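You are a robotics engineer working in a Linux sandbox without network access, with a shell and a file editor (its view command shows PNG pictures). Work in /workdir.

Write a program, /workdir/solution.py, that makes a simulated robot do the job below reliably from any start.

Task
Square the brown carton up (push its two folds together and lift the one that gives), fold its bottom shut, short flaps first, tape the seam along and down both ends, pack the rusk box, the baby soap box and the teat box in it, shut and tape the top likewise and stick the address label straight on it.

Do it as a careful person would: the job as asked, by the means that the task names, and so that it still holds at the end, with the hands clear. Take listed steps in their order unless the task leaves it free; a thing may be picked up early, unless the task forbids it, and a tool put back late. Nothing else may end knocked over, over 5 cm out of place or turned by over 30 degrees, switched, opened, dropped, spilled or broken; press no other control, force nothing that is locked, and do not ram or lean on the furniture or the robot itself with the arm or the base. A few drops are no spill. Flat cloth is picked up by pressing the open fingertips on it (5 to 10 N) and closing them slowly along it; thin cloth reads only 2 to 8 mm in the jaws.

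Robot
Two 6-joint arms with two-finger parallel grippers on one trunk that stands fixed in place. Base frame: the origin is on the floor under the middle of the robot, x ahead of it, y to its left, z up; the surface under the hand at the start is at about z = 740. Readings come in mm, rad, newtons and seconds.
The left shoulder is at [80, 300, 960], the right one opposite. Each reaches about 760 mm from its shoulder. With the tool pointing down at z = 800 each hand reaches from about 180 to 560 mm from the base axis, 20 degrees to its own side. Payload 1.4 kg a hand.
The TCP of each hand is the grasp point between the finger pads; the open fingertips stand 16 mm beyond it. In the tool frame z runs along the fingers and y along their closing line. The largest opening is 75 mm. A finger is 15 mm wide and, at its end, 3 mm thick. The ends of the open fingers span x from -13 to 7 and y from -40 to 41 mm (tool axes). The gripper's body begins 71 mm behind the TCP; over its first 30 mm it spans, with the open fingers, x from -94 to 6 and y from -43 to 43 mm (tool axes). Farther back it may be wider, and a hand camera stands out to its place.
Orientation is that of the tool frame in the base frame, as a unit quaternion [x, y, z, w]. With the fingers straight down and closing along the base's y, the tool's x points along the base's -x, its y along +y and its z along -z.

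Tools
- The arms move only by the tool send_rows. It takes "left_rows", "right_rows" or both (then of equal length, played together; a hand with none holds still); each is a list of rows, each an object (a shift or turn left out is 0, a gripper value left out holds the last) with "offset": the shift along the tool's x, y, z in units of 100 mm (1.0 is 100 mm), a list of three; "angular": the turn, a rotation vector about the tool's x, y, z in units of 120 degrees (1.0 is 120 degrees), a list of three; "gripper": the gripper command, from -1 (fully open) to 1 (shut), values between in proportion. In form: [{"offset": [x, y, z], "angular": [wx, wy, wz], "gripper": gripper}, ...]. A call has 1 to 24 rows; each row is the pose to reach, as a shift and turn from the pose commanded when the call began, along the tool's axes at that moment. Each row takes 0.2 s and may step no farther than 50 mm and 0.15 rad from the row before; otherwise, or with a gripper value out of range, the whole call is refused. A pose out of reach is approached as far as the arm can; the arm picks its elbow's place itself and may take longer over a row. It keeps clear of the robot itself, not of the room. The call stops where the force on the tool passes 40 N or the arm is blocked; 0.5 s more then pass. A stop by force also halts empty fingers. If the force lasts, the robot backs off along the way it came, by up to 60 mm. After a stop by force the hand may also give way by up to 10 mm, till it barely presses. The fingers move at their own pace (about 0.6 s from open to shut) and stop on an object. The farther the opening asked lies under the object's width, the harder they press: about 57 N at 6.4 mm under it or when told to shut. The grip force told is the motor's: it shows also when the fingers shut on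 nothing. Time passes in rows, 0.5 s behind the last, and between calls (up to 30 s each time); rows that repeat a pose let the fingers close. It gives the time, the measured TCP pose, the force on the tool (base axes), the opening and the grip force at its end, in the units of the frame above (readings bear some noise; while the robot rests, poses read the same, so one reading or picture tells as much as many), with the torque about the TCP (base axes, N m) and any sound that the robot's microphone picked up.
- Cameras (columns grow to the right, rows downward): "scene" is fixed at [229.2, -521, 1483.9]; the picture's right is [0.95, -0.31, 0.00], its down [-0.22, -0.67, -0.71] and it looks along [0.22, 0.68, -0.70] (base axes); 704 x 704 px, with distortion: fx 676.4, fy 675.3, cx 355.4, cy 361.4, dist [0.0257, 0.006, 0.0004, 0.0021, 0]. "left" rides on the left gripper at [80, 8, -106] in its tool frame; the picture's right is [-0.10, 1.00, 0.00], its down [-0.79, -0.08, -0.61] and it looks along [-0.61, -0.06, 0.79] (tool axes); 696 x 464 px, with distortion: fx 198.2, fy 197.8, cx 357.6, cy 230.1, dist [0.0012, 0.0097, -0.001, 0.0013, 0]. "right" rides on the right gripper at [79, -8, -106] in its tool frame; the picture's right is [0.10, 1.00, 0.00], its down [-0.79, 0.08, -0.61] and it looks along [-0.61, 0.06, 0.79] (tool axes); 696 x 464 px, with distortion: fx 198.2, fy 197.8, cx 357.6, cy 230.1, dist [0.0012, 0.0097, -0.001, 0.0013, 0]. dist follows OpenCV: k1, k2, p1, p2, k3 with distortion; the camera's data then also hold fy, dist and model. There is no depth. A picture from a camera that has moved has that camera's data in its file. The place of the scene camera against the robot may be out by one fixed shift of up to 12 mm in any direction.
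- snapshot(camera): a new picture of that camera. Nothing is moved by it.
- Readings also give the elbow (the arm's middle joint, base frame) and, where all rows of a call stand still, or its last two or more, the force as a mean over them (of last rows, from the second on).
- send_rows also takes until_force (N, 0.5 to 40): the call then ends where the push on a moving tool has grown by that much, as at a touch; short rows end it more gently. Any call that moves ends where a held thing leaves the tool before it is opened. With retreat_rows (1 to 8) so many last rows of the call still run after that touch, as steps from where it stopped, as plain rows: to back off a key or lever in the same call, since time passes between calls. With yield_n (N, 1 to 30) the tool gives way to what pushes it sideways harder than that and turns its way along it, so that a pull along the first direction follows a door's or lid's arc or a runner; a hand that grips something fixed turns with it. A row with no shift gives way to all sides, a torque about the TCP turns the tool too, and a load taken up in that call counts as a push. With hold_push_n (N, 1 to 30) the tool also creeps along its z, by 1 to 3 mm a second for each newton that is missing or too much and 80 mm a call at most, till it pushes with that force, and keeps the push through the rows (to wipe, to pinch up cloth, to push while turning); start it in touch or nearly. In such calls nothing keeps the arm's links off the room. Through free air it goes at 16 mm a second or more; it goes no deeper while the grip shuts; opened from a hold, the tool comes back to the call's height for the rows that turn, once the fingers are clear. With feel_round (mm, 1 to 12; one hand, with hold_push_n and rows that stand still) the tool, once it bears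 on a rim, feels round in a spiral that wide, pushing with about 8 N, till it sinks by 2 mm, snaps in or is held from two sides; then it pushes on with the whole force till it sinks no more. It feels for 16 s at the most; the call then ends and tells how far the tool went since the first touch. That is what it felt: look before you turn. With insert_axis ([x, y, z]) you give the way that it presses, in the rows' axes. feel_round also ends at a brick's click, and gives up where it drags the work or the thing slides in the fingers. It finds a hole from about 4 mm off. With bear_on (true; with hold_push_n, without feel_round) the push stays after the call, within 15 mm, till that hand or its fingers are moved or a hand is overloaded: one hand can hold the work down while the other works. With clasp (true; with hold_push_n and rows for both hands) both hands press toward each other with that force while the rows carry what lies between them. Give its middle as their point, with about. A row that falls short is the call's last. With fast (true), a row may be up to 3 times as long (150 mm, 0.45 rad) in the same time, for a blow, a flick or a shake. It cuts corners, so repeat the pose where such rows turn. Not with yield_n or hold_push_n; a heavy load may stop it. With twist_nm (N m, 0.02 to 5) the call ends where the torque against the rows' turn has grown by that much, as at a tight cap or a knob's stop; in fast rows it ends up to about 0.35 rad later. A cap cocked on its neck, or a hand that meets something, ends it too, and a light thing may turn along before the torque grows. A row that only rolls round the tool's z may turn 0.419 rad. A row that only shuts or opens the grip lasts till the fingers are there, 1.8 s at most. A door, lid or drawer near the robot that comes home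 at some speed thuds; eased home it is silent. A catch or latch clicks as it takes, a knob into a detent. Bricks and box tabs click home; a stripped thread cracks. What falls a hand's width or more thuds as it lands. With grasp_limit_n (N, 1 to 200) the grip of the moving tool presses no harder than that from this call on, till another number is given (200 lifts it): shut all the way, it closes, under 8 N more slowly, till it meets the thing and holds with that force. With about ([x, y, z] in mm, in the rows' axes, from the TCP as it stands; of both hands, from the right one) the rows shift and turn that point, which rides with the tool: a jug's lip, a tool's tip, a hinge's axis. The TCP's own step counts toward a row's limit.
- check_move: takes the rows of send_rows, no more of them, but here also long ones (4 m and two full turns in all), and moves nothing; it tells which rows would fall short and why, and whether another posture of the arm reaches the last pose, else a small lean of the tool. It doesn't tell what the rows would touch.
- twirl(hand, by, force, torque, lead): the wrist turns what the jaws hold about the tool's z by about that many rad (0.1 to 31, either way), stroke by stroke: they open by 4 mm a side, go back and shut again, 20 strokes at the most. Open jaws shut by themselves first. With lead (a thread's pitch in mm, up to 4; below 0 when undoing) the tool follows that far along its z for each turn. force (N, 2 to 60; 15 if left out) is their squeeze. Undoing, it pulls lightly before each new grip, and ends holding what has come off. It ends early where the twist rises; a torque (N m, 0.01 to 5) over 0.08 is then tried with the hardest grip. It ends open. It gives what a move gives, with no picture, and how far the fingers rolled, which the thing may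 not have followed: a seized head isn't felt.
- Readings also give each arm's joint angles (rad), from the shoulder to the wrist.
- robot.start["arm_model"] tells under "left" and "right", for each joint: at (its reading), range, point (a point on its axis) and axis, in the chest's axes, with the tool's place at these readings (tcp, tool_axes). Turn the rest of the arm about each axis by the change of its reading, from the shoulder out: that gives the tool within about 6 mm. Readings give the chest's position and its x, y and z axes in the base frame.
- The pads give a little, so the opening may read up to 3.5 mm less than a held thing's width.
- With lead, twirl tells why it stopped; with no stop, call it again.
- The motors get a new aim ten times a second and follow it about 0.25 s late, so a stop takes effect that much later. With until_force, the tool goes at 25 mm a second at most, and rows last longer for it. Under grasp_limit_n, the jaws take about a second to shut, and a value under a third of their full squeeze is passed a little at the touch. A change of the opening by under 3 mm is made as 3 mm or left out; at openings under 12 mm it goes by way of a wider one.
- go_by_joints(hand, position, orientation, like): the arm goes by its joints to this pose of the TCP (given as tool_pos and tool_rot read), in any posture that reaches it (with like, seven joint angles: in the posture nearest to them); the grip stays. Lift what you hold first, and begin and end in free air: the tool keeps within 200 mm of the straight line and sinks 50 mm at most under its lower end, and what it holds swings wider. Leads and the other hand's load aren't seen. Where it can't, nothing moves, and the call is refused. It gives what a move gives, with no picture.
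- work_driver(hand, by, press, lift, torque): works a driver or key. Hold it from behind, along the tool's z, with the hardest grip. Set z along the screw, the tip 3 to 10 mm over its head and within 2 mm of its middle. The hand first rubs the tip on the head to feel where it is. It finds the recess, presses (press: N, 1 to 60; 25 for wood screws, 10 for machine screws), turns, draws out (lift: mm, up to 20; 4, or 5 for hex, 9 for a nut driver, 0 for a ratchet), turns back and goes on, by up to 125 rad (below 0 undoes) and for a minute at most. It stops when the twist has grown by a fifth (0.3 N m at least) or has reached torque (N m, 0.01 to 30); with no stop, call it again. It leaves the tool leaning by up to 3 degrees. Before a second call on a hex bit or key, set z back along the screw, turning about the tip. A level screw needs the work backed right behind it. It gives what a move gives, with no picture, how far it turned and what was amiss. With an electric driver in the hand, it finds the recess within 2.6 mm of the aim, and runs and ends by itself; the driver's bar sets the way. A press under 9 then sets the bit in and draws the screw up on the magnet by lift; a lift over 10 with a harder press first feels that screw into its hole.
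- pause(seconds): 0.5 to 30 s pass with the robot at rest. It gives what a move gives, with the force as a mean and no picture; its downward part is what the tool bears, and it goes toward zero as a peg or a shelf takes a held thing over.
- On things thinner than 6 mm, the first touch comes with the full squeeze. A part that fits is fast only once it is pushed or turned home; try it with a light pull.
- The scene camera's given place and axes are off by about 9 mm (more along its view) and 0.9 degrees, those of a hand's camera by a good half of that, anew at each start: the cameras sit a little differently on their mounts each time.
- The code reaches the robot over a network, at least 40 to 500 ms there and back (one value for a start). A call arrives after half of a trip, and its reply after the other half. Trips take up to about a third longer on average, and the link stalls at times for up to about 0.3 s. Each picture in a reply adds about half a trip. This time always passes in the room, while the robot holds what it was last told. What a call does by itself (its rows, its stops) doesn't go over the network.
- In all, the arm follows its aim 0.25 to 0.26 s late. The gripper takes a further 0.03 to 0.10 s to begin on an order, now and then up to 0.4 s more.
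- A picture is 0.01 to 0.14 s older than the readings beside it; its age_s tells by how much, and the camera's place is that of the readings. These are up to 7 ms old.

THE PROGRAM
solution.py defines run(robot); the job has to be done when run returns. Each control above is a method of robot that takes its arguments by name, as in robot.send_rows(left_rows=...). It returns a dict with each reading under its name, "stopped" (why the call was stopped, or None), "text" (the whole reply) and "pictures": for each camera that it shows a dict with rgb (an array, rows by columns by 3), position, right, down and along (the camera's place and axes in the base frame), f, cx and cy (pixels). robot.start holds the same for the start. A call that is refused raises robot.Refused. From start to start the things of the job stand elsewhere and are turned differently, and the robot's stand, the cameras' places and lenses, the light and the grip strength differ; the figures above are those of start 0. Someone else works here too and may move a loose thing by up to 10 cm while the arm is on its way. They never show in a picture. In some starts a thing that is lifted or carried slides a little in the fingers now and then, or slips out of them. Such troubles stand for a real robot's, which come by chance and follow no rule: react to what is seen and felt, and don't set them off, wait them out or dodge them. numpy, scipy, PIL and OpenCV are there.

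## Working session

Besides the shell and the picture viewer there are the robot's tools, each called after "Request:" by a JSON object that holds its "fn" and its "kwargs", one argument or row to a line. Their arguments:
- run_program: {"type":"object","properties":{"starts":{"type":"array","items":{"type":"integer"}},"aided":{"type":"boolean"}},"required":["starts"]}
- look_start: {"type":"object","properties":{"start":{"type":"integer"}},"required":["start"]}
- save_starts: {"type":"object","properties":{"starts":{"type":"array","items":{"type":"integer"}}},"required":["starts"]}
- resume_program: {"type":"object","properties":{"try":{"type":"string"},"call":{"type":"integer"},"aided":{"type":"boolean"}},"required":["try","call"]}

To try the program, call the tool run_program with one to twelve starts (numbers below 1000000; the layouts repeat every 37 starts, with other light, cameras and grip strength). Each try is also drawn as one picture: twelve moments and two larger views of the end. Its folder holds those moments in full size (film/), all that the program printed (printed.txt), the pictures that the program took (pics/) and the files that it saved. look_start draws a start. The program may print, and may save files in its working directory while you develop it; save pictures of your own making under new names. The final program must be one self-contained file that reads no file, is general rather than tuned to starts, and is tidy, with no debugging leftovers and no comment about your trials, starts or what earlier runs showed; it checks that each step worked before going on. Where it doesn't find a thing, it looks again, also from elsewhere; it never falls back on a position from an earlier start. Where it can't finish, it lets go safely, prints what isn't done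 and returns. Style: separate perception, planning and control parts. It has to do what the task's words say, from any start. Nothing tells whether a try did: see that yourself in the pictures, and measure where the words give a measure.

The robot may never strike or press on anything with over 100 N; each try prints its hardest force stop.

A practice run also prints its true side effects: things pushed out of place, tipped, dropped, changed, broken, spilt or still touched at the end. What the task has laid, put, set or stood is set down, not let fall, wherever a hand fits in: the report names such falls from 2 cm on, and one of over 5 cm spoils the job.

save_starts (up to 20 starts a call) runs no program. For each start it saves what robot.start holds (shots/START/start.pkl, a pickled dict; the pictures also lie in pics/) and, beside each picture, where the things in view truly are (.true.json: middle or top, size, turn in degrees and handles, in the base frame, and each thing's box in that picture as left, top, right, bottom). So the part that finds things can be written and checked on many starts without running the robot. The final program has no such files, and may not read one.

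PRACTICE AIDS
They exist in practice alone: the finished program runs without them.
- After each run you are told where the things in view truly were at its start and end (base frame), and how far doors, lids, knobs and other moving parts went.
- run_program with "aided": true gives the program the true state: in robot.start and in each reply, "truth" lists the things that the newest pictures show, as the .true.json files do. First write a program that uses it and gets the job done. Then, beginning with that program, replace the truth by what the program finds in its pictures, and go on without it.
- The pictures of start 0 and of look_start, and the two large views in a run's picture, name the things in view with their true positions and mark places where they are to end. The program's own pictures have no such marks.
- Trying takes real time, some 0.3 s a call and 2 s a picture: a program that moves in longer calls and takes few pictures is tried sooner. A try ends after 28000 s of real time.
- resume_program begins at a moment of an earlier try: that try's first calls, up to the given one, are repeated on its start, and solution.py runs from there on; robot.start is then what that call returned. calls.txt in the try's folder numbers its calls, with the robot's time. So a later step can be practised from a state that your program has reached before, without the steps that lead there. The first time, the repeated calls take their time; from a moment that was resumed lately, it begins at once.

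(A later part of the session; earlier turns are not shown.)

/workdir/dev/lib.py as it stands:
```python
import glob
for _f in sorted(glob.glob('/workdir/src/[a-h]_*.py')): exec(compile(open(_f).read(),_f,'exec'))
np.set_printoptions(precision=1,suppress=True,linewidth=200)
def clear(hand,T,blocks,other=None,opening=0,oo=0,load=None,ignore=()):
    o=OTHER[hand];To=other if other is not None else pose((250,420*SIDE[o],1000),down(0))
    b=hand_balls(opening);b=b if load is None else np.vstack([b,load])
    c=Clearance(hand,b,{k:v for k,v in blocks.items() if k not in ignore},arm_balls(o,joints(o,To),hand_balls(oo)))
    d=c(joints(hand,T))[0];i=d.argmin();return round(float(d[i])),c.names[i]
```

```bash
cd /workdir && cat src/g_job.py
```

```text
# ---------------------------------------------------- the steps of the job

class Job:
    def __init__(self, robot):
        self.room = Room()
        self.arms = Arms(robot, self.room)
        self.eyes = Eyes(self.arms)

    def approach(self, hand, name, standoff, jaws, spread=LOOSE):
        """Takes a hand near a thing and looks again from there, since the thing may have been moved meanwhile."""
        for _ in range(3):
            before = self.eyes.pose_of(name)
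            self.arms.travel(hand, standoff(), jaws)
            if near(before, self.eyes.find(name, hand, spread, here=True), 15, 0.15):
                self.arms.travel(hand, standoff(), jaws)
                return
        raise Trouble(f"the {name} does not stay in its place")

    def reach_for(self, hand, name, grip, back, jaws, spread=LOOSE):
        """Brings a hand along its fingers to the pose grip() at a thing; where the thing is gone by then, it begins anew."""
        last = np.eye(4)
        for _ in range(3):
            self.approach(hand, name, lambda: eased(hand, backed(grip(), back)), jaws, spread)
            standoff, T = self.arms.aim[hand], grip()
            self.arms.line(hand, T, step=12)
            if near(last, T, 8, 0.08) or self.eyes.is_in_place(name, hand, spread):
                return T
            self.arms.line(hand, standoff, step=12)
            last = T
        raise Trouble(f"the {name} does not stay in its place")

    def shut_on(self, hand, what, width, tolerance, force=200):
        self.arms.grip(hand, 0, grasp_limit_n=force)
        if not DRY and abs(self.arms.opening[hand] - width) > tolerance:
            raise Trouble(f"the jaws did not get the {what}")

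    def take(self, hand, name, grip):
        """Grips a box or the tape gun."""
        jaws, width, force = (75, GOODS[name][1] - 1, 10) if name in GOODS else (60, 22, 200)
        self.reach_for(hand, name, lambda: self.eyes.pose_of(name) @ grip, 82, jaws)
        self.shut_on(hand, name, width, 4, force)
        self.arms.take_up(hand, name, grip)

    def let_go(self, hand, place):
        held = self.arms.held.pop(hand)
        self.room.place(held.name, place)
        self.arms.grip(hand, max(held.width + 8, 50))

    def set_down(self, hand, place):
        arms, name, T = self.arms, self.arms.held[hand].name, place @ self.arms.held[hand].grip
        arms.travel(hand, eased(hand, raised(T, 55)), step=25, turn=0.12)
        arms.lower(hand, T)
        self.let_go(hand, place)
        arms.line(hand, eased(hand, backed(arms.aim[hand], 80)), step=15)
        if not near(self.eyes.find(name, hand, here=True), place, 25, 0.25):
            raise Trouble(f"the {name} does not lie where it was put")

    def back_off(self):
        """Puts back what the hands carry, or notes where it fell, and takes them clear of the work."""
        arms = self.arms
        for hand in HANDS[::-1]:
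            if hand in arms.held and arms.opening[hand] < arms.held[hand].width - 6:
                lost = arms.held.pop(hand)
                self.room.lay_out(lost.name, shadow(arms.read[hand] @ inv(lost.grip)))
            with suppress(Trouble):
                arms.withdraw(hand)
            with suppress(Trouble):
                if hand in arms.held and arms.held[hand].name != "label":
                    self.set_down(hand, arms.held[hand].origin)
                arms.park(hand)

    def attempt(self, what, step):
        """Does a step, beginning it anew after a trouble; tells whether it was done."""
        for _ in range(4):
            try:
                step()
                return True
            except Trouble as trouble:
                print(f"Trying to {what}: {trouble}")
                trouble_note(self, trouble)
                self.back_off()
        return False

    def raise_fold(self, F, angles, effort=1.0):
        """Leads the right fold along its arc; tells how far the fingertips lag behind, in the axes of F."""
        arms, way = self.arms, [fold_lift(F, deg) for deg in angles]
        arms.line(RIGHT, [arms.leaning(RIGHT, T, [(effort * fold_load(F, deg), tip_of(T))]) for deg, T in zip(angles, way)], step=7)
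        fold_note(self, F, angles[-1])
        return (tip_of(way[-1]) - tip_of(arms.read[RIGHT])) @ F[:3, :3] * (not DRY)

    def open_folds(self, F):
        """Pushes the folds together and lifts the right one till the layers part; tells where the carton proved to be."""
        arms = self.arms
        F = raised(F, arms.feel_down(RIGHT, fold_lift(F, 0, 14, -1)) * (not DRY) + 1)
        log('table', F[2, 3])
        for height, effort in ((-2, 1.2), (-4, 1.2), (0, 1.2), (-6, 1.3), (-2, 1.4), (2, 1.3)):
            G = raised(F, height)
            arms.settle(RIGHT, fold_lift(G, 2, 10))
            lag = self.raise_fold(G, (2,), effort)
            if lag[1] > -26:
                G = G @ pose(-Y * (lag[1] + 7))
                if self.raise_fold(G, (2, 10, 20), effort)[1] > -22 and -15 < self.raise_fold(G, (28, 36), effort)[1] < 3:
                    return G
                arms.line(RIGHT, [fold_lift(G, deg) for deg in (20, 10, 4)], step=8)
            arms.line(RIGHT, fold_lift(G, 2, 14), step=8)
        raise Trouble("the carton does not open")

    def bar_left_fold(self, F):
        """Sets the left fingertips against the fold, first nudging the flat carton away from the feeder; tells its place."""
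        arms = self.arms
        arms.travel(LEFT, eased(LEFT, fold_stop(F, 10, 50, 0)), jaws=0)
        F = raised(F, arms.feel_down(LEFT, fold_stop(F, 10, 0, 0)) * (not DRY))
        log('table', F[2, 3])
        arms.line(LEFT, [fold_stop(F, 10, 2, 0), fold_stop(F, -max(self.feeder_overlap(), 8), 2, 0)], step=6)
        F = F @ pose(Y * (F[:3, 1] @ (tip_of(arms.read[LEFT]) - tip_of(fold_stop(F, 0, 0, 0)))))
        fold_note(self, F, 0)
        stop = fold_stop(F, 3, 0)
        arms.line(LEFT, [fold_stop(F, 5, 8, 0), fold_stop(F, 4, 10), raised(stop, -2)], step=6)
        arms.line(LEFT, arms.leaning(LEFT, stop, [(F[:3, :3] @ (0, -8, -11), tip_of(stop))]), step=6)
        return raised(F, TABLE - F[2, 3])

    def feeder_overlap(self):
        """How far the flat carton has to go from the feeder for the left hand to lean between them."""
        aside = app(inv(footing(self.room.carton)), self.room.things["feeder"][0][:3, 3])[1]
        return np.clip(92 + HALF_LENGTH + FEEDER[1] / 2 - aside, 0, 27)

    def best_touch(self, hand, touches, way):
        """Of the ways to touch the carton, the one that leaves the arm most room while the carton goes this way."""
        return max(touches, key=lambda T: margin(hand, [C @ T for C in way], self.room.blocks(but=CARTON_PARTS), opening=0))

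    def slide_flat_carton(self):
        """Both hands press on the flat carton and slide it toward the place for opening it."""
        arms, F = self.arms, footing(self.room.carton)
        way = [between(F, self.layout.flat, f) for f in np.linspace(0, 1, 6)]
        touches = {hand: self.best_touch(hand, flat_touches(hand), [raised(G, 20) for G in way]) for hand in HANDS}
        for hand in HANDS:
            arms.travel(hand, raised(F @ touches[hand], 35), jaws=0)
        aims = {}
        for hand, T in touches.items():
            drag = 4 * unit(tip_of(way[-1] @ T) - tip_of(F @ T))
            aims[hand] = [arms.leaning(hand, G @ T, [(drag * (G is not way[0]) - 9 * Z, tip_of(G @ T))]) for G in way]
        arms.lines(aims, step=8, turn=0.06)
        fold_note(self, way[-1], "slid")
        arms.lines({hand: [arms.read[hand], eased(hand, raised(arms.read[hand], 50))] for hand in HANDS}, step=10)

    def make_room(self):
        """Moves aside the boxes that lie where the carton is to go, and brings the carton to where it can be opened."""
        for name in filter(self.layout.is_in_the_way, GOODS):
            self.arms.park(RIGHT)
            self.pick(name)
            self.set_down(LEFT, self.layout.aside(self.arms.held[LEFT]))
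        if self.layout.can_open(footing(self.room.carton)):
            return
        for _ in range(5):
            self.arms.park(RIGHT)
            self.eyes.find("carton", LEFT)
            if near(footing(self.room.carton), self.layout.flat, 10, 0.06):
                return
            self.slide_flat_carton()
            self.room.lay_out("carton", self.layout.flat)
        raise Trouble("the flat carton does not slide into its place")

    def square_up(self):
        """Opens the flat carton and bends it on beyond square, since it springs back."""
        arms, carton = self.arms, self.room.carton
        arms.travel(LEFT, eased(LEFT, fold_stop(footing(carton), 10, 50, 0)), jaws=0)
        self.approach(RIGHT, "carton", lambda: fold_lift(footing(carton), 0, 14 + self.feeder_overlap(), 80), 0)
        F = self.open_folds(self.bar_left_fold(footing(carton)))
        self.raise_fold(F, (45, 55, 70))
        if self.raise_fold(F, (78, 86))[2] > 9:
            raise Trouble("the fold slipped from the fingers")
        arms.line(LEFT, [fold_stop(F, 3, 8), fold_stop(F, 30, 70), eased(LEFT, fold_stop(F, 170, 170))], step=20)
        self.raise_fold(F, (93, 100))
        self.raise_fold(F, (112, 124, 138))
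        self.raise_fold(F, (124, 112, 100, 90), 0.3)
        arms.line(RIGHT, fold_lift(F, 90, 25, 50), step=12)
        carton.pose, carton.skew = lying_pose(F, 82), 8.0
        fold_note(self, F, 90)
        arms.park(RIGHT)
        self.eyes.find("carton", LEFT, LYING)
        if abs(carton.skew) > 22:
            raise Trouble("the carton does not stay square")

    def stand_on_top(self):
        """Lifts the lying carton by a bottom flap and stands it on its open top."""
        arms, carton = self.arms, self.room.carton
        self.reach_for(LEFT, "carton", lambda: roof_hook(carton.squared_about("far long"), 0), 45, 50, LYING)
        start, end = carton.squared_about("far long"), self.layout.bottom
        arms.line(LEFT, [roof_hook(start, deg) for deg in (TIPPED / 2, TIPPED)], jaws=16, step=10)
        self.shut_on(LEFT, "flap", CARD, 2.3)
        way = [aloft(between(tipped(start, TIPPED), end, f), 15) for f in np.linspace(0, 1, 7)] + [end]
        arms.line(LEFT, [roof_pinch(C) for C in way], step=12, turn=0.08)
        carton.pose = end @ inv(start) @ carton.pose
        note(self, "down")
        arms.grip(LEFT, 40)
        arms.line(LEFT, backed(roof_pinch(end), 45), step=12)
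        note(self, "stood")

    def carry(self, goal):
        """Takes the standing carton by both short flaps, pulls it square and sets it down, keeping hold."""
        arms, carton = self.arms, self.room.carton
        self.reach_for(RIGHT, "carton", lambda: far_short_pinch(carton.squared_about("far short"), 0), 45, 50, OPEN)
        self.shut_on(RIGHT, "flap", CARD, 2.3)
        if not carton.other_end_open:
            arms.line(RIGHT, [far_short_pinch(between(carton.pose, goal, f), 0) for f in np.linspace(0, 1, 6)], step=12, turn=0.07)
            carton.pose = goal
            note(self, "dragged")
            self.eyes.find("carton", LEFT, OPEN)
        self.pinch(LEFT, near_short_pinch(carton.squared_about("near short"), 0))
        note(self, "pinched")
        way = [raised(between(carton.pose, goal, f), 8) for f in np.linspace(0, 1, 6)] + [goal]
        tilts = np.linspace(0, 10, len(way))
        arms.lines({LEFT: [near_short_pinch(C, -tilt) for C, tilt in zip(way, tilts)],
                    RIGHT: [far_short_pinch(C, tilt) for C, tilt in zip(way, tilts)]}, step=12, turn=0.07)
        carton.pose, carton.skew = goal, 0.0
        note(self, "carried", "carried")

    def pinch(self, hand, T, opening=50):
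        """Takes a flap between the jaws."""
        self.arms.travel(hand, eased(hand, backed(T, 45)), jaws=opening)
        self.arms.line(hand, T, step=12)
        self.shut_on(hand, "flap", CARD, 2.3)

    def push_flap(self, hand, side, push, angles, held_at):
        """One hand pushes a flap over while the other steadies the carton by its pinch."""
        arms, C, holder = self.arms, self.room.carton.pose, OTHER[hand]
        for deg in angles:
            given = (tip_of(arms.read[holder]) - tip_of(held_at)) * (1, 1, 0) * (not DRY)
            T = moved(push(C, deg), given)
            (force, _), = load = flap_load(C, side, deg, T)
            miss = arms.servo(hand, T, load, along={holder: arms.leaning(holder, held_at, [(-force * (1, 1, 0), tip_of(held_at))])})
            note(self, f"{side} {deg} miss {miss:.0f}", deg == angles[-1] and side.replace(" ", "_"))
            if miss > 15 and not DRY:
                raise Trouble(f"the {side} flap does not give")
        self.room.carton.flaps[side] = min(deg, 90)

    def fold_short_flaps(self):
        """Begins with both short flaps in the jaws, and ends with the far one held down."""
        arms, C = self.arms, self.room.carton.pose
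        arms.line(LEFT, near_short_fork(C, -5), jaws=FORK, step=5)
        self.push_flap(LEFT, "near short", near_short_fork, (16, 32, 48, 64, 80), far_short_pinch(C, 10))
        arms.bias[LEFT] *= 0
        arms.line(LEFT, near_short_push(C, 84), jaws=0, turn=0.12)
        self.push_flap(LEFT, "near short", near_short_push, (100, 130, 163), far_short_pinch(C, 10))
        arms.line(LEFT, [near_short_push(C, deg) for deg in (140, 115, 90, 60)], step=12, turn=0.1)
        self.pinch(LEFT, long_pinch(C, "far long", 0))
        note(self, "pinched")
        arms.line(RIGHT, far_short_fork(C, 8), jaws=FORK, step=5)
        self.push_flap(RIGHT, "far short", far_short_fork, (20, 36, 54, 72, 90), long_pinch(C, "far long", 0))

    def roll_long_flap(self, side, angles):
        """Turns the pinched flap about its hinge."""
        self.arms.line(LEFT, [long_pinch(self.room.carton.pose, side, deg) for deg in angles], turn=0.08)
        self.room.carton.flaps[side] = angles[-1]
        note(self, f"{side} {angles[-1]}")

    def leave_long_flap(self, side):
        carton = self.room.carton
        self.arms.grip(LEFT, 14)
        self.arms.line(LEFT, backed(long_pinch(carton.pose, side, carton.flaps[side]), 37), step=12)
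        note(self, "left it", side.replace(" ", "_"))

    def press(self, hand, T, force, **pace):
        self.arms.line(hand, self.arms.leaning(hand, T, [(-Z * force, tip_of(T))]), **{"step": 8, **pace})

    def fold_long_flaps(self):
        """Begins with the far long flap in the left jaws, and leaves both long flaps ajar over the short ones."""
        arms, carton = self.arms, self.room.carton
        C = carton.pose
        arms.bias[LEFT] *= 0
        self.roll_long_flap("far long", (15, 30, 45, 58))
        T = far_short_fork(C, 90)
        arms.line(RIGHT, [raised(T, 12), moved(T, Z * 45 - C[:3, 1] * 15), moved(T, Z * 70 - C[:3, 1] * 20)], step=12)
        self.roll_long_flap("far long", (HANDED_OVER,))
        arms.travel(RIGHT, far_long_press(C, HANDED_OVER, 30), jaws=0)
        self.press(RIGHT, far_long_press(C, HANDED_OVER), 6)
        note(self, "pressed")
        self.leave_long_flap("far long")
        self.press(RIGHT, far_long_press(C, 90), 10)
        carton.flaps["far long"] = 90
        self.pinch(LEFT, long_pinch(C, "near long", 0))
        note(self, "pinched")
        self.roll_long_flap("near long", (15, 30))
        self.roll_long_flap("near long", (45, 60, 80))
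        self.roll_long_flap("near long", (60, SPRUNG))
        self.leave_long_flap("near long")
        arms.line(RIGHT, [far_long_press(C, deg) for deg in (75, 60, 45)] + [far_long_press(C, 45, 45)], step=10)
        carton.flaps["far long"] = 45

    def hold_seam(self):
        """Presses both long flaps shut with the left fingertips."""
        arms, carton = self.arms, self.room.carton
        arms.park(RIGHT)
        if not carton.taped:
            carton.flaps.update({side: min(carton.flaps[side], 50) for side in ("near long", "far long")})
        self.approach(LEFT, "carton", lambda: raised(seam_hold(carton.pose, SPRUNG)[0], 40), 75, AJAR)
        for deg in (SPRUNG, 50, 62, 75, 90):
            T, opening = seam_hold(carton.pose, deg)
            self.press(LEFT, T, 13 * sind(deg) * (deg > SPRUNG), jaws=opening)
            note(self, f"landing {deg}")
        carton.flaps.update({"near long": 90, "far long": 90})
        note(self, "held", "held")

    def gun_aim(self, roller, nose, force=np.zeros(3)):
        """The right hand's aim for a roller that exerts this force; both in the carton's frame."""
        C = self.room.carton.pose
        G = gun_at(C, roller + self.gun_offset, nose)
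        loads = [(Z * GUN_WEIGHT, app(G, GUN_CENTRE)), (C[:3, :3] @ force, app(G, ROLLER))]
        return self.arms.leaning(RIGHT, G @ GUN_WORK_GRIP, loads)

    def roller_place(self):
        return app(inv(self.room.carton.pose) @ self.arms.read[RIGHT] @ inv(GUN_WORK_GRIP), ROLLER)

    def roll_tape(self, stops):
        """Rolls from stop to stop; each reading corrects the surface's place and the pull that the tape needs."""
        for start, stop in zip(stops, stops[1:]):
            aims = []
            for s in np.linspace(start, stop, 2 + int(abs(stop - start) / 12))[1:]:
                roller, normal, ahead = seam_path(s)
                aims.append(self.gun_aim(roller, seam_nose(s), self.pull * ahead - seam_pressure(s) * normal))
            self.arms.line(RIGHT, aims, step=7, turn=0.1)
            error = (self.roller_place() - roller - self.gun_offset) * (not DRY)
            self.pull = np.clip(self.pull - 0.12 * error @ ahead, -2, 3)
            if max(abs(normal)) > 0.99:
                self.gun_offset = np.clip(self.gun_offset + 0.7 * (error @ normal) * normal, -18, 18)
            gun_note(self, f"s{stop} e{error @ ahead:.0f},{error @ normal:.0f} p{self.pull:.1f}")
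            if error @ ahead < -28:
                raise Trouble("the roller is stuck")

    def roll_over_edge(self, s):
        """Goes straight on from s till the roller sinks over the edge, which tells where the next face is."""
        roller, normal, ahead = seam_path(s)
        level = self.roller_place() @ normal
        for run in range(10, 54, 7):
            self.arms.line(RIGHT, self.gun_aim(roller + run * ahead, seam_nose(s + run), self.pull * ahead - 4.5 * normal), step=7, turn=0.1)
            sunk = np.clip(level - self.roller_place() @ normal, 0, ROLLER_RADIUS)
            gun_note(self, f"edge {s + run} sunk {sunk:.0f}")
            if sunk > 6 and not DRY or DRY and run > 20:
                beyond = abs(ahead) @ (END, 0, TOP) + np.sqrt(sunk * (2 * ROLLER_RADIUS - sunk))
                self.gun_offset += ((self.roller_place() - self.gun_offset) @ ahead - beyond) * ahead * (not DRY)
                return
        raise Trouble("the tape gun does not get over the carton's edge")

    def bring_gun(self):
        """Takes the tape gun to where the tape begins, and makes sure that it has not slid in the jaws on the way."""
        self.gun_offset, self.pull = np.zeros(3), 0.0
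        self.take(RIGHT, "gun", GUN_WORK_GRIP)
        before = self.eyes.gun_hub()
        self.arms.lift(RIGHT, 120)
        self.arms.travel(RIGHT, moved(self.gun_aim(*TAPE_STANDOFF), self.room.carton.pose[:3, :3] @ (12, 0, 30)))
        self.arms.line(RIGHT, self.gun_aim(*TAPE_STANDOFF), step=7)
        after = self.eyes.gun_hub()
        log('hub', (before & after).sum() / (before | after).sum())
        if not DRY and (before & after).sum() < 0.88 * (before | after).sum():
            raise Trouble("the tape gun has slid in the jaws")

    def tape_seam(self):
        arms, C = self.arms, self.room.carton.pose
        arms.line(RIGHT, self.gun_aim(seam_path(TAPE_START)[0] + 10 * X, 20), step=7)
        self.roll_tape((TAPE_START, TAPE_START, -157, -142))
        self.roll_over_edge(-142)
        self.gun_offset += 5 * Z
        self.roll_tape((-122, -118, -105, -80, -40))
        self.room.carton.taped = True
        arms.line(LEFT, raised(seam_hold(C)[0], 50), step=10)
        arms.travel(LEFT, side_hold(C, 30), jaws=0)
        self.press(LEFT, side_hold(C), 12)
        note(self, "side")
        self.roll_tape((-40, 20, 70, 96))
        self.roll_over_edge(96)
        self.roll_tape((132, 140, 152, 166, TAPE_END))
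        arms.heard.clear()
        arms.line(RIGHT, [self.gun_aim(*roller) for roller in TAPE_CUT], step=12)
        if not DRY and not any("snap" in sound for sound in arms.heard):
            raise Trouble("the tape did not part")
        arms.line(LEFT, side_hold(C, 40), step=10)

    def tumble(self, way, axle):
        """Clasps the carton between the fingertips, at both ends of an axle across it, and takes it along way(its pose)."""
        arms, carton, slack = self.arms, self.room.carton, 0.0
        normals = {hand: SIDE[hand] * Y for hand in HANDS}

        def aim(hand, C, out, push=0):
            T = C @ moved(touches[hand], normals[hand] * out)
            return arms.leaning(hand, T, [(-push * C[:3, :3] @ normals[hand], tip_of(T))])

        for _ in range(3):
            before = carton.pose
            touches = {hand: self.best_touch(hand, wall_touches(before, axle, n), [before @ pose(20 * n), *way(before)])
                       for hand, n in normals.items()}
            for hand in HANDS[::-1]:
                self.approach(hand, "carton", lambda: aim(hand, carton.pose, 20), 0, SHUT)
            if near(before, carton.pose, 12, 0.1):
                break
        arms.lines({hand: aim(hand, carton.pose, 2) for hand in HANDS}, step=8)
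        for C in [carton.pose] * 2 + way(carton.pose):
            arms.lines({hand: aim(hand, C, slack, 9) for hand in HANDS}, step=10, turn=0.1)
            beyond = np.mean([normals[hand] @ (tip_of(inv(C) @ arms.read[hand]) - tip_of(touches[hand])) for hand in HANDS])
            slack += 0.7 * (beyond - slack) * (not DRY)
            carton.pose = C
            note(self, f"clasp {beyond:.0f}"); tumble_note(self, C)
            if slack < -14:
                raise Trouble("the carton is not between the hands")
        arms.lines({hand: aim(hand, C, slack + 2) for hand in HANDS}, step=4)
        arms.lines({hand: aim(hand, C, 22) for hand in HANDS}, step=10)

    def turn_over(self):
        """Two quarter turns, by way of the far short wall onto the taped bottom."""
        carton = self.room.carton
        if carton.other_end_open:
            carton.pose = settled(carton.pose)
            if carton.pose[2, 2] > 0.5:
                self.tumble(partial(way_onto_wall, self.layout.packing), -10 * Z)
                carton.pose = settled(carton.pose)
                self.eyes.find("carton", RIGHT, SHUT)
            if carton.pose[2, 2] > -0.5:
                self.tumble(partial(way_upright, self.layout.packing), -28 * Z)
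            self.room.carton = Carton(self.layout.packing, False)
        self.arms.park(RIGHT)
        self.eyes.find("carton", LEFT, OPEN)

    def pick(self, name):
        """Lifts a box, with the fingers as upright as the arm's reach allows."""
        def worth(angles):
            T = self.eyes.pose_of(name) @ box_grip(GOODS[name], *angles)
            room = margin(LEFT, [T, eased(LEFT, backed(T, 80))], self.room.blocks(but=(name, "table")), opening=75)
            return min(room, 25) - abs(angles[1]) / 6 - abs(angles[2]) / 4

        angles = max(((turn, pitch, roll) for turn in (0, 180) for pitch in range(-24, 25, 6) for roll in range(-24, 25, 6)), key=worth)
        log('pick', name, angles, round(worth(angles)))
        self.take(LEFT, name, box_grip(GOODS[name], *angles))
        self.arms.lift(LEFT, 80)

    def stow(self, name):
        """Sets the held box down in the carton."""
        arms, carton, way = self.arms, self.room.carton, stowing_way(name)
        self.reach_for(LEFT, "carton", lambda: eased(LEFT, carton.pose @ way[0]), 42, None, OPEN)
        way = [arms.aim[LEFT]] + [eased(LEFT, carton.pose @ T) for T in way[1:]]
        arms.line(LEFT, way[1:-1], step=15)
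        arms.lower(LEFT, way[-1])
        note(self, "down", name.split()[0], "left")
        self.let_go(LEFT, carton.pose @ berth(name))
        arms.line(LEFT, way[::-1] + [eased(LEFT, raised(way[0], 42))], step=15)

    def pack(self, name):
        self.pick(name)
        self.stow(name)
        if (abs(inv(self.room.carton.pose) @ self.eyes.find(name, LEFT, here=True))[:2, 3] > (HALF_LENGTH, HALF_WIDTH)).any():
            raise Trouble(f"the {name} is not in the carton")

    def fold_end(self):
        carton = self.room.carton
        for name in () if carton.other_end_open else GOODS:
            self.room.take_out(name)
        self.arms.park(LEFT)
        self.eyes.find("carton", RIGHT, OPEN)
        self.carry(self.layout.bottom if carton.other_end_open else self.layout.top)
        self.fold_short_flaps()
        mark(self, "short")
        self.fold_long_flaps()

    def is_taped(self):
        self.eyes.find("carton", LEFT, SHUT)
        for hand, line, normal in TAPE_LINES:
            self.arms.park(OTHER[hand])
            if not self.eyes.sees_tape(hand, line, normal):
                return False
        return True

    def tape_end(self):
        if self.room.carton.taped and self.is_taped():
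            return
        self.hold_seam()
        self.bring_gun()
        self.tape_seam()
        self.set_down(RIGHT, self.layout.gun_rest)
        if not self.is_taped():
            raise Trouble("the tape does not cover the seam and both ends")

    def take_label(self):
        arms = self.arms
        arms.park(RIGHT)
        self.reach_for(LEFT, "label", lambda: self.eyes.pose_of("label") @ LABEL_GRIP, 50, 36)
        L = self.eyes.pose_of("label")
        self.shut_on(LEFT, "label", 0, 2)
        note(self, "pinched label")
        arms.line(LEFT, [L @ pose(shift) @ LABEL_GRIP for shift in ((-30, 0, 5), (-60, 0, 40), (-70, 0, 130))], step=10)
        if not DRY and self.eyes.is_in_place("label", LEFT):
            raise Trouble("the label did not come off its feeder")
        arms.take_up(LEFT, "label", LABEL_GRIP)
        note(self, "peeled", "peeled", "left")

    def stick_label(self):
        """Lays the label down from its free end; the right fingertips pin it there, then dab it on all over."""
        arms, carton = self.arms, self.room.carton
        for _ in range(2):
            self.approach(RIGHT, "carton", lambda: label_dab(carton.pose @ LABEL_SPOT @ pose(-50 * Y), 100, 60), 0, SHUT)
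            S = carton.pose @ LABEL_SPOT
            arms.travel(LEFT, label_hold(S, 100))
        del arms.held[LEFT]
        note(self, "above", "above", "right")
        arms.line(LEFT, [label_hold(S, height) for height in (66, 50, 30, 14, 9)], step=6)
        note(self, "laid", "laid", "right")
        arms.line(RIGHT, label_dab(S, 45, 15))
        self.press(RIGHT, label_dab(S, 45), 6)
        arms.grip(LEFT, 14)
        arms.line(LEFT, [S @ pose(shift) @ LABEL_GRIP for shift in ((-19, 0, 9), (-60, 0, 14), (-80, 0, 60))], step=6)
        arms.park(LEFT)
        for x in (25, 0, -25, -45):
            arms.line(RIGHT, [raised(arms.read[RIGHT], 14), label_dab(S, x, 14)], jaws=50)
            self.press(RIGHT, label_dab(S, x), 7)
        arms.line(RIGHT, label_dab(S, 0, 70))
        self.room.place("stuck label", S)
        self.eyes.find("stuck label", RIGHT)

    def move_gun(self, goal):
        self.take(RIGHT, "gun", GUN_CARRY_GRIP)
        self.arms.lift(RIGHT, 55)
        self.set_down(RIGHT, goal)
        self.arms.park(RIGHT)

    def survey(self):
        self.eyes.survey()
        self.layout = Layout(self.room)
```

```bash
cd /workdir && cat dev/build.sh dev/harness.py dev/dry.py dev/lab.py; cat trial.py
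```

```text
#!/bin/bash
# build.sh: src + harness + trial.py -> solution.py ; with args also a dry run
cd /workdir; for f in src/[a-h]_*.py dev/harness.py trial.py; do cat $f; echo; echo; done > solution.py
python3 dev/dry2.py "$@"
# ---- development harness (not part of the final program)
import os, sys, pickle, builtins, traceback
DRY = os.getcwd().startswith('/tmp/dry')
np.set_printoptions(precision=1, suppress=True, linewidth=200)
LOG = open('log.txt', 'w'); CALLS = open('who.txt', 'w')
def log(*a): builtins.print(*a, file=LOG, flush=True)
def ints(v): return str(np.round(v).astype(int).tolist()).replace(' ', '')
class Spy:
    def __init__(s, robot, n): s.r = robot; s.n = n; s.start = s.last = robot.start; s.Refused = robot.Refused; s.truth = {}; s.keep(robot.start)
    def keep(s, r):
        s.last = r; s.t = r.get('t', s.__dict__.get('t', 0))
        s.now = {t['name'].replace('brown carton ', ''): t for t in r.get('truth') or []}
        for k, t in s.now.items(): s.truth[k] = dict(t, t=s.t)
        return r
    def __getattr__(s, name):
        def call(**k):
            job = s.__dict__.get('job')
            if job and not DRY: os.makedirs('st', exist_ok=True); pickle.dump(state_of(job), open(f'st/{s.n}.pkl', 'wb'))
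            s.n += 1; r = s.keep(getattr(s.r, name)(**k)); f = sys._getframe(); who = []
            while f:
                if isinstance(f.f_locals.get('self'), Job) or f.f_code.co_name == 'trial': who.append(f'{f.f_code.co_name}:{f.f_lineno}')
                f = f.f_back
            builtins.print(s.n, f'{s.t:.0f}', name, *who[:2], r.get('stopped') or '', *[l for l in r.get('text', '').split('\n') if l.startswith('heard')], file=CALLS, flush=True)
            return r
        return call
def shot(job, cam, name):
    p = job.arms.picture(cam); a = job.arms
    if not DRY:
        pickle.dump(dict(p, read=dict(a.reading), opening=dict(a.opening), truth=a.robot.now), open(name + '.pkl', 'wb')); cv2.imwrite(name + '.png', p['rgb'][:, :, ::-1])
    return p
def true_carton(T, guess):
    if not ('left wall' in T and 'right wall' in T):
        c = T.get('brown carton')
        if not c: return None
        d = toward(c['yaw']); d = d * np.sign(d @ guess[:3, 0]); n = np.cross(Z, d); m = np.array(c['centre'])
        return pose(m + n * 76.75 * np.sign(n @ (guess[:3, 3] - m)), frame(Z, d))
    a, c = [np.array(T[k]['centre']) for k in ('left wall', 'right wall')]; d = toward(T['brown carton']['yaw']) if 'brown carton' in T else unit((c - a) * [1, 1, 0])
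    return pose((a + c) / 2, frame(Z, d * np.sign(d @ guess[:3, 0])))
def note(job, tag='', snap=None, cam='scene'):
    a = job.arms; s = a.robot
    if snap: shot(job, cam, snap)
    T = s.now; ab = lambda k: ''.join(w[0] for w in k.split()[:2]); out = []
    if DRY: T = {}
    for h in HANDS:
        F = a.push(h); e = tip_of(a.read[h]) - tip_of(a.aim[h])
        if np.linalg.norm(e) > 3: out.append(f'{h[0].upper()}e{ints(e)}F{ints(F)}')
    out += [f'w{a.opening[h]:.1f}' for h in HANDS if 'pinch' in str(tag)]
    out += [f"{ab(k)}={T[k]['now']:.0f}" for k in sorted(T) if ('flap' in k and abs(T[k]['now']) > 3) or k == 'left wall']
    c = T.get('brown carton')
    if c and job.room.carton and c['tilt'] > 60:
        C = job.room.carton.pose; D = true_carton(T, C)
        out.append(f"d{ints(app(inv(C), D[:3, 3]))} {wrap(facing(D) - facing(C)):.1f}deg t{c['tilt']}")
    elif c: out.append(f"{ints(c['centre'])} y{c['yaw']:.0f} t{c['tilt']}")
    log(f'[{s.t:.0f}] {tag}', *out, *a.heard[getattr(a, 'told', 0):]); a.told = len(a.heard)
def gun_note(job, w):
    a = job.arms; C = job.room.carton.pose; G = a.read[RIGHT] @ inv(a.held[RIGHT].grip); t = a.robot.now.get('blue tape gun')
    c = a.robot.now.get('brown carton'); log(f'[{a.robot.t:.0f}] {w} roller{ints(app(inv(C) @ G, ROLLER))} n{np.degrees(np.arctan2(-G[:3, 0] @ C[:3, 0], -G[2, 0])):.0f}', ints(C[:3, :3].T @ (t['centre'] - G[:3, 3])) if t else '', 'd' + ints(app(inv(C), true_carton(a.robot.now, C)[:3, 3])) if c else '', *[l[7:] for l in a.heard[getattr(a, 'told', 0):]]); a.told = len(a.heard)
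TN = {'stuck label': 'address label', 'label': 'address label', 'gun': 'blue tape gun', 'carton': 'brown carton'}
def vision_miss(eyes, name, T):
    if name != 'carton':
        t = T.get(TN.get(name, name)); C = eyes.pose_of(name)
        return t and f"{ints(C[:3, 3] - t['centre'])}{wrap(heading(C[:3, 0]) - t['yaw'] + 90 * ('label' in name), 180):.0f}"
    P = np.array([b[0][:3, 3] for b in eyes.room.carton.panels()]); e = {}
    for k, t in T.items():
        if k == 'brown carton' or 'wall' in k or 'flap' in k:
            Q = P[::3] if 'flap' not in k else np.delete(P, slice(0, 12, 3), 0); d = Q - t['centre']; e[k] = d[np.linalg.norm(d, axis=1).argmin()]
    if e: m = np.median([*e.values()], 0); return f"{ints(m)}~{max(np.linalg.norm(v - m) for v in e.values()):.0f}"
def sight_note(eyes, view, name, fits): eyes.fits.append([100 * f[2] for f in fits])
_sight = Eyes.sight
def noted_sight(eyes, views, name, span=0, turn=0):
    if DRY: return True
    r = eyes.arms.robot; eyes.fits = []
    for view in views: pickle.dump(dict(state_of(r.job), view={k: v for k, v in vars(view).items() if k not in ('rgb', 'tone')}, truth=view.truth, args=(name, span, turn)), open(f'v/{view.n}_{name[:4]}{span or ""}.pkl', 'wb'))
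    ok = _sight(eyes, views, name, span, turn); f = sys._getframe()
    while (not isinstance(f.f_locals.get('self'), Job) or f.f_code.co_name in ('reach_for', 'approach', 'pinch')) and f.f_code.co_name not in ('trial', 'survey'): f = f.f_back
    c = eyes.room.carton
    if span: log(f'@{view.n} {f.f_code.co_name} {view.hand[0]} {name[:4]}', ints(eyes.fits[0] if len(views) == 1 else [max(q) for q in eyes.fits]), vision_miss(eyes, name, r.now if len(views) == 1 else r.truth) if ok else 'NO', ints([c.skew, *c.flaps.values()]) if name == 'carton' and len(views) == 1 else '')
    return ok
def place_note(eyes, name, hand, q, ch):
    r = eyes.arms.robot; f = sys._getframe()
    while not isinstance(f.f_locals.get('self'), Job) or f.f_code.co_name in ('reach_for', 'pinch'): f = f.f_back
    if not DRY: log(f'@{r.n} glance {f.f_code.co_name} {hand[0]} {name[:4]}', ints(eyes.fits[-1]), ints(ch[:2]), vision_miss(eyes, name, r.now))
Eyes.fits = []
_view = Eyes.view
def noted_view(eyes, hand, target):
    v = _view(eyes, hand, target); r = eyes.arms.robot; v.n, v.truth = r.n, r.now
    if not DRY: os.makedirs('v', exist_ok=True); cv2.imwrite(f'v/{r.n}.png', v.rgb[:, :, ::-1])
    return v
Eyes.view = noted_view
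Eyes.sight = noted_sight
def state_of(job):
    d = {k: v for k, v in job.__dict__.items() if k not in ('room', 'arms', 'eyes')}
    if d.get('layout'): d['layout'] = {k: v for k, v in vars(d['layout']).items() if k != 'room'}
    return dict(job=d, things=job.room.things, carton=job.room.carton and job.room.carton.__dict__, aim=job.arms.aim, bias=job.arms.bias, held=job.arms.held, command=job.arms.command, errors={h: c.errors for h, c in job.arms.calibration.items()}, doubt=job.eyes.doubt)
def mark(job, name):
    n = job.arms.robot.n; log(f'== {name}: call {n} t {job.arms.robot.t:.0f}')
    pickle.dump(state_of(job), open(f'state_{n}.pkl', 'wb'))
def restore(job, st):
    job.__dict__.update(st['job']); job.room.things = st['things']; a = job.arms
    if st['job'].get('layout'): job.layout = Layout.__new__(Layout); vars(job.layout).update(st['job']['layout'], room=job.room)
    if st['carton']: job.room.carton = Carton(None, 0); job.room.carton.__dict__.update(st['carton'])
    a.bias, a.held, a.command = st['bias'], st.get('held', {}), dict(st.get('command', st['aim']))
    for h in HANDS: a.recalibrate(h, Calibration(h, st['errors'][h]) if 'errors' in st else a.calibration[h])
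    if 'doubt' in st: job.eyes.doubt = st['doubt']
def begin(robot, run=None, call=0):
    job = Job(Spy(robot, call))
    f = f'/workdir/runs/{run}/state_{call}.pkl'; job.arms.robot.job = job
    if not os.path.exists(f): f = f'/workdir/runs/{run}/st/{call}.pkl'
    if run and os.path.exists(f):
        restore(job, pickle.load(open(f, 'rb')))
    if DRY:
        if run: job.arms.robot.r.T = dict(job.arms.command); job.arms.read = dict(job.arms.aim)
        play = job.arms.play
        def checked(paths, jaws=None, **k):
            a = job.arms; n = max(map(len, paths.values())); w = {}; m = 9; keep = dict(a.read)
            for i in range(n):
                a.read.update({h: p[min(i, len(p) - 1)] for h, p in paths.items()})
                for h in paths:
                    op = dict(a.opening)
                    if (jaws or {}).get(h) is not None and i > 2: a.opening[h] = jaws[h]
                    c = a.clearance(h); a.opening = op; m = min(m, leeway(h, a.read[h]))
                    for nm, v in zip(c.names, c(joints(h, a.read[h]))[0]): w[h[0] + ':' + nm] = min(w.get(h[0] + ':' + nm, 99), v)
            a.read = keep; w = {k: round(float(v)) for k, v in w.items() if v < 8}
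            if w or m < .06:
                f = sys._getframe()
                while not isinstance(f.f_locals.get('self'), Job) and f.f_code.co_name != 'trial': f = f.f_back
                log(f'  ! {f.f_code.co_name}:{f.f_lineno} m{m:.2f} {w}')
            return play(paths, jaws, **k)
        job.arms.play = checked
    return job
def things6(job):
    for k, c, size, yaw in (('rusk box', (286, 178, 760), (125, 55, 40), -86), ('baby soap box', (391, 177, 756), (85, 55, 32), -88), ('teat box', (388, 361, 760), (90, 48, 40), 9), ('feeder', (546, 190, 777), (118, 120, 75), 0), ('label', (520, 190, 815), (114, 76, 1), 0), ('gun', (414, -451, 769), SIZES['gun'], -6)):
        job.room.things[k] = block(pose(c, rot(Z, yaw)), size)
    job.room.things['instructions'] = block(pose((712, -66, 872), rot(Y, 28)), (6, 420, 300))
def run(robot):
    try: trial(robot)
    except Exception as e: log("FAIL", repr(e), *[f"{f.name}:{f.lineno}" for f in traceback.extract_tb(e.__traceback__)[3:]])
def tumble_note(job, C):
    T = job.arms.robot.now
    if not DRY: log('    ', *[k + ints(app(inv(C), T[k]['centre'])) for k in ('left wall', 'right wall', 'back wall', 'brown carton') if k in T])
def things_true(job):
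    T = job.arms.robot.truth; l = T['address label']; T.setdefault('label feeder', dict(l, centre=np.add(l['centre'], 26 * toward(l['yaw'] + 90) - 38 * Z), size=(120, 118, 75)))
    for k, name in (('rusk box',) * 2, ('baby soap box',) * 2, ('teat box',) * 2, ('feeder', 'label feeder'), ('label', 'address label')):
        job.room.things[k] = block(pose(T[name]['centre'], rot(Z, T[name]['yaw'])), T[name]['size'])
    F = job.room.things['feeder'][0] @ pose((0, 0, 0), rot(Z, 90))
    job.room.things['instructions'] = block(F @ pose((166, -256, 95), rot(Y, 28)), (6, 420, 300))
    job.room.things['gun'] = block(F @ pose((-132, -650, -8)), SIZES['gun'])

def fold_note(job, F, tag):
    a = job.arms; T = a.robot.now; c = T.get('brown carton', {}); w = next((abs(T[k]['now'] - o) for k, o in (('left wall', 0), ('right wall', 0), ('back wall', 180)) if k in T), 0)
    log(f'[{a.robot.t:.0f}]', tag, f'L{ints(tip_of(a.read[LEFT]) - tip_of(fold_stop(F, 0, 0)))}F{ints(a.push(LEFT)[1:])}' if tag < 75 else '', f'Re{ints(tip_of(a.read[RIGHT]) - tip_of(fold_lift(F, tag)))}F{ints(a.push(RIGHT)[1:])}', f'w{w:.0f} t{c.get("tilt")}', ints(app(inv(F), c['centre'])) if c else '', c.get('yaw'))
def flat_true(job):
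    T = job.arms.robot.truth; c = T.get('brown carton')
    F = pose((*c['centre'][:2], TABLE), rot(Z, c['yaw'] + 90)) if c else pose((T['right wall']['centre'][0], T['right wall']['centre'][1] + 185, TABLE))
    job.room.carton = Carton(lying_pose(F, 2), True); job.room.carton.skew = 88.0
if DRY:
    def dry_discover(eyes, view, name):
        job = eyes.arms.robot.job; things_true(job); flat_true(job); job.room.place('label', job.room.things['label'][0] @ pose((0, 0, 0), rot(Z, 90))); return True
    Eyes.discover = dry_discover
    Eyes.is_in_place = lambda *a: True

def stages(job, first='find', last='put'):
    S = steps_of(job); N = list(S); at = lambda w: next(i for i, n in enumerate(N) if re.search(w, n))
    for name in N[at(first):at(last) + 1]:
        if not job.attempt(name, S[name]): return log('FAIL gave up', name)
        mark(job, name)
def trouble_note(job, e):
    log(f'TROUBLE @{job.arms.robot.n}', str(e)[:150], *[f"{f.name}:{f.lineno}" for f in traceback.extract_tb(e.__traceback__)[1:]])
    if not DRY: shot(job, 'scene', f'trouble{job.arms.robot.n}')
def grip_note(eyes, hand, q, grip):
    a = eyes.arms; h = a.held[hand]; t = next((v for k, v in a.robot.now.items() if k.endswith(h.name)), None); T = a.read[hand]
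    e = lambda g: ints(T[:3, :3].T @ (t['centre'] - (T @ inv(g))[:3, 3])) if t and not DRY else ''
    c = change_from(np.eye(4), inv(grip) @ h.grip); eyes.fits.clear()
    log(f'@{a.robot.n} grip {h.name[:4]} q{100 * q:.0f} slide', ints(c[[0, 2, 4]]), 'miss', e(h.grip), '>', e(grip))

def tape_note(eyes, view, orange, covered):
    if not DRY: log(f'@{view.n} tape {view.hand[0]}', ints(100 * (orange[:, :2].min(1) - np.median(orange[:, 2:]))))
def push(self, hand):
    """The force that the fingertips exert, reckoned from how far the joints trail their aims."""
    q = joints(hand, self.read[hand])
    weight = 1 / np.array([1, 1, 1, 0.15, 0.15, 0.15])
    torque = (joints(hand, self.aim[hand]) - q) * JOINT_STIFFNESS
    return np.linalg.lstsq(jacobian(hand, q, tip_of(self.read[hand])) * weight[:, None], torque * weight, rcond=None)[0]


Arms.push = push
def layout_note(T, margins): log('place', margins.__name__[:4], ints(T[:2, 3]), round(facing(T)), ints(list(margins(T))))
"""dry run: kinematics only. usage: dry.py [run call]"""
import sys,os,pickle,runpy,copy; sys.path.insert(0,'/workdir/dev')
import numpy as np
from kin import *
class Refused(Exception): pass
class Fake:
    Refused=Refused
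    def __init__(s,run=None,call=None,start=6):
        s.base=pickle.load(open(f'/workdir/shots/{start}/start.pkl','rb'));s.t=0.0
        s.T={h:pose(s.base[h+'_tool_pos'],Rot.from_quat(s.base[h+'_tool_rot']).as_matrix()) for h in SIDE};s.W={h:75. for h in SIDE}
        import json
        s.truth=json.load(open(f'/workdir/shots/{start}/pics/000_scene.true.json'))['things']+[{'name': 'blue tape gun', 'centre': [414.0, -451.0, 769.0], 'size': [307.0, 125.0, 58.0], 'yaw': -6.0, 'tilt': 0, 'foot_top_z': [740.0, 798.0], 'handles': [[319.0, -458.0, 769.0]]}]
        if run:
            s.t=float([l.split()[1] for l in open(f'/workdir/runs/{run}/calls.txt') if l.split()[0]==str(call)][0])
            for e in pickle.load(open(f'/workdir/runs/{run}/cmds.pkl','rb')):
                if e[0]<=s.t+.05: s.T={h:T.copy() for h,T in e[1].items()}
        s.start=s.reply();s.low=9
    def reply(s):
        r=dict(s.base,t=s.t,stopped=None,truth=s.truth,text='')
        for h in SIDE:
            r[h+'_tool_pos']=s.T[h][:3,3].tolist();r[h+'_tool_rot']=Rot.from_matrix(s.T[h][:3,:3]).as_quat().tolist();r[h+'_joint angles']=np.insert(ik(h,s.T[h])[0],2,0).tolist();r[h+'_width']=s.W[h]
        return r
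    def send_rows(s,left_rows=None,right_rows=None,**k):
        for h,rows in (('left',left_rows),('right',right_rows)):
            if rows:
                T0=s.T[h]
                for r in rows:
                    s.T[h]=T0@pose(np.array(r.get('offset',[0,0,0]))*100,Rot.from_rotvec(np.array(r.get('angular',[0,0,0]))*np.radians(120)).as_matrix())
                    s.low=min(s.low,margin(h,s.T[h])[0])
                    if 'gripper' in r: s.W[h]=(1-r['gripper'])*37.5
        s.t+=0.2*len(left_rows or right_rows)+.8;return s.reply()
    def go_by_joints(s,hand,position,orientation,**k):
        s.T[hand]=pose(position,Rot.from_quat(orientation).as_matrix());s.t+=3;return s.reply()
    def pause(s,seconds): s.t+=seconds;return s.reply()
    def snapshot(s,camera): s.t+=.4;return s.reply()
if __name__=='__main__':
    os.makedirs('/tmp/dry',exist_ok=True);os.chdir('/tmp/dry');P=print
    import builtins,traceback
    f=Fake(*sys.argv[1:3])
    try: runpy.run_path('/workdir/solution.py')['run'](f);P('dry ok t',round(f.t),'lowest margin',round(f.low,3))
    except Exception: builtins.print=P;P(''.join([l for l in traceback.format_exc().splitlines(True) if 'solution.py' in l or 'Error' in l]))
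from lib import *
exec(open('/workdir/dev/harness.py').read().split('def things6')[1].split('def run')[0].join(['def things6','']))
def scene(on,spot=None,psi=None,**flaps):
    class J: pass
    C=carton_pose(spot or WORK_SPOTS[bool(on)][0],psi or WORK_SPOTS[bool(on)][1],on);j=J();j.room=room=Room();things6(j);room.carton=Carton(C,on)
    room.carton.flaps.update({k.replace('_',' '):v for k,v in flaps.items()});return C,room
def qd(h,T): return np.degrees(joints(h,T)).round().astype(int).tolist()
PARK=pose((380,-430,920),down(0))
def layout(x0,y0):
    class J: pass
    j=J();j.room=room=Room();things6(j)
    for k in room.things:
        if k not in ('table','stand','mast'): room.things[k]=(moved(room.things[k][0],(x0-386,y0+45,0)),room.things[k][1])
    return room
def marg(hand,poses,blocks,opening=0,load=None,other=None):
    b=hand_balls(opening);o=OTHER[hand];b=b if load is None else np.vstack([b,load])
    c=Clearance(hand,b,blocks,arm_balls(o,joints(o,pose((150,700*SIDE[o],1000),down(0)) if other is None else other),hand_balls(0)))
    q=np.array([joints(hand,T) for T in poses]);d=c(q).min(0)
    J=np.minimum(q-JOINT_LOW,JOINT_HIGH-q);l=120*J.min()
    return (round(float(d.min())),c.names[d.argmin()]) if d.min()<l else (round(float(l)),f'J{J.min(0).argmin()+1}@{J.min(1).argmin()}')

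def room_of(s):
    import json,glob
    T={}
    for f in glob.glob(f'/workdir/shots/{s}/pics/*.true.json'):
        d=json.load(open(f))
        for t in (d if isinstance(d,list) else d.get('things',[])): T[t['name']]=t
    r=Room();at=lambda t,d=0:pose((*t['centre'][:2],TABLE),rot(Z,t['yaw']+d));F=at(T['brown carton'],90)
    r.lay_out('carton',F);r.lay_out('label',at(T['address label'],90));r.furnish()
    for n in GOODS:
        if n in T: r.lay_out(n,at(T[n]))
    r.lay_out('gun',at(T['blue tape gun']) if 'blue tape gun' in T else F@pose((63,-443,0),rot(Z,12)))
    return r
def trial(robot): stages(begin(robot))
```

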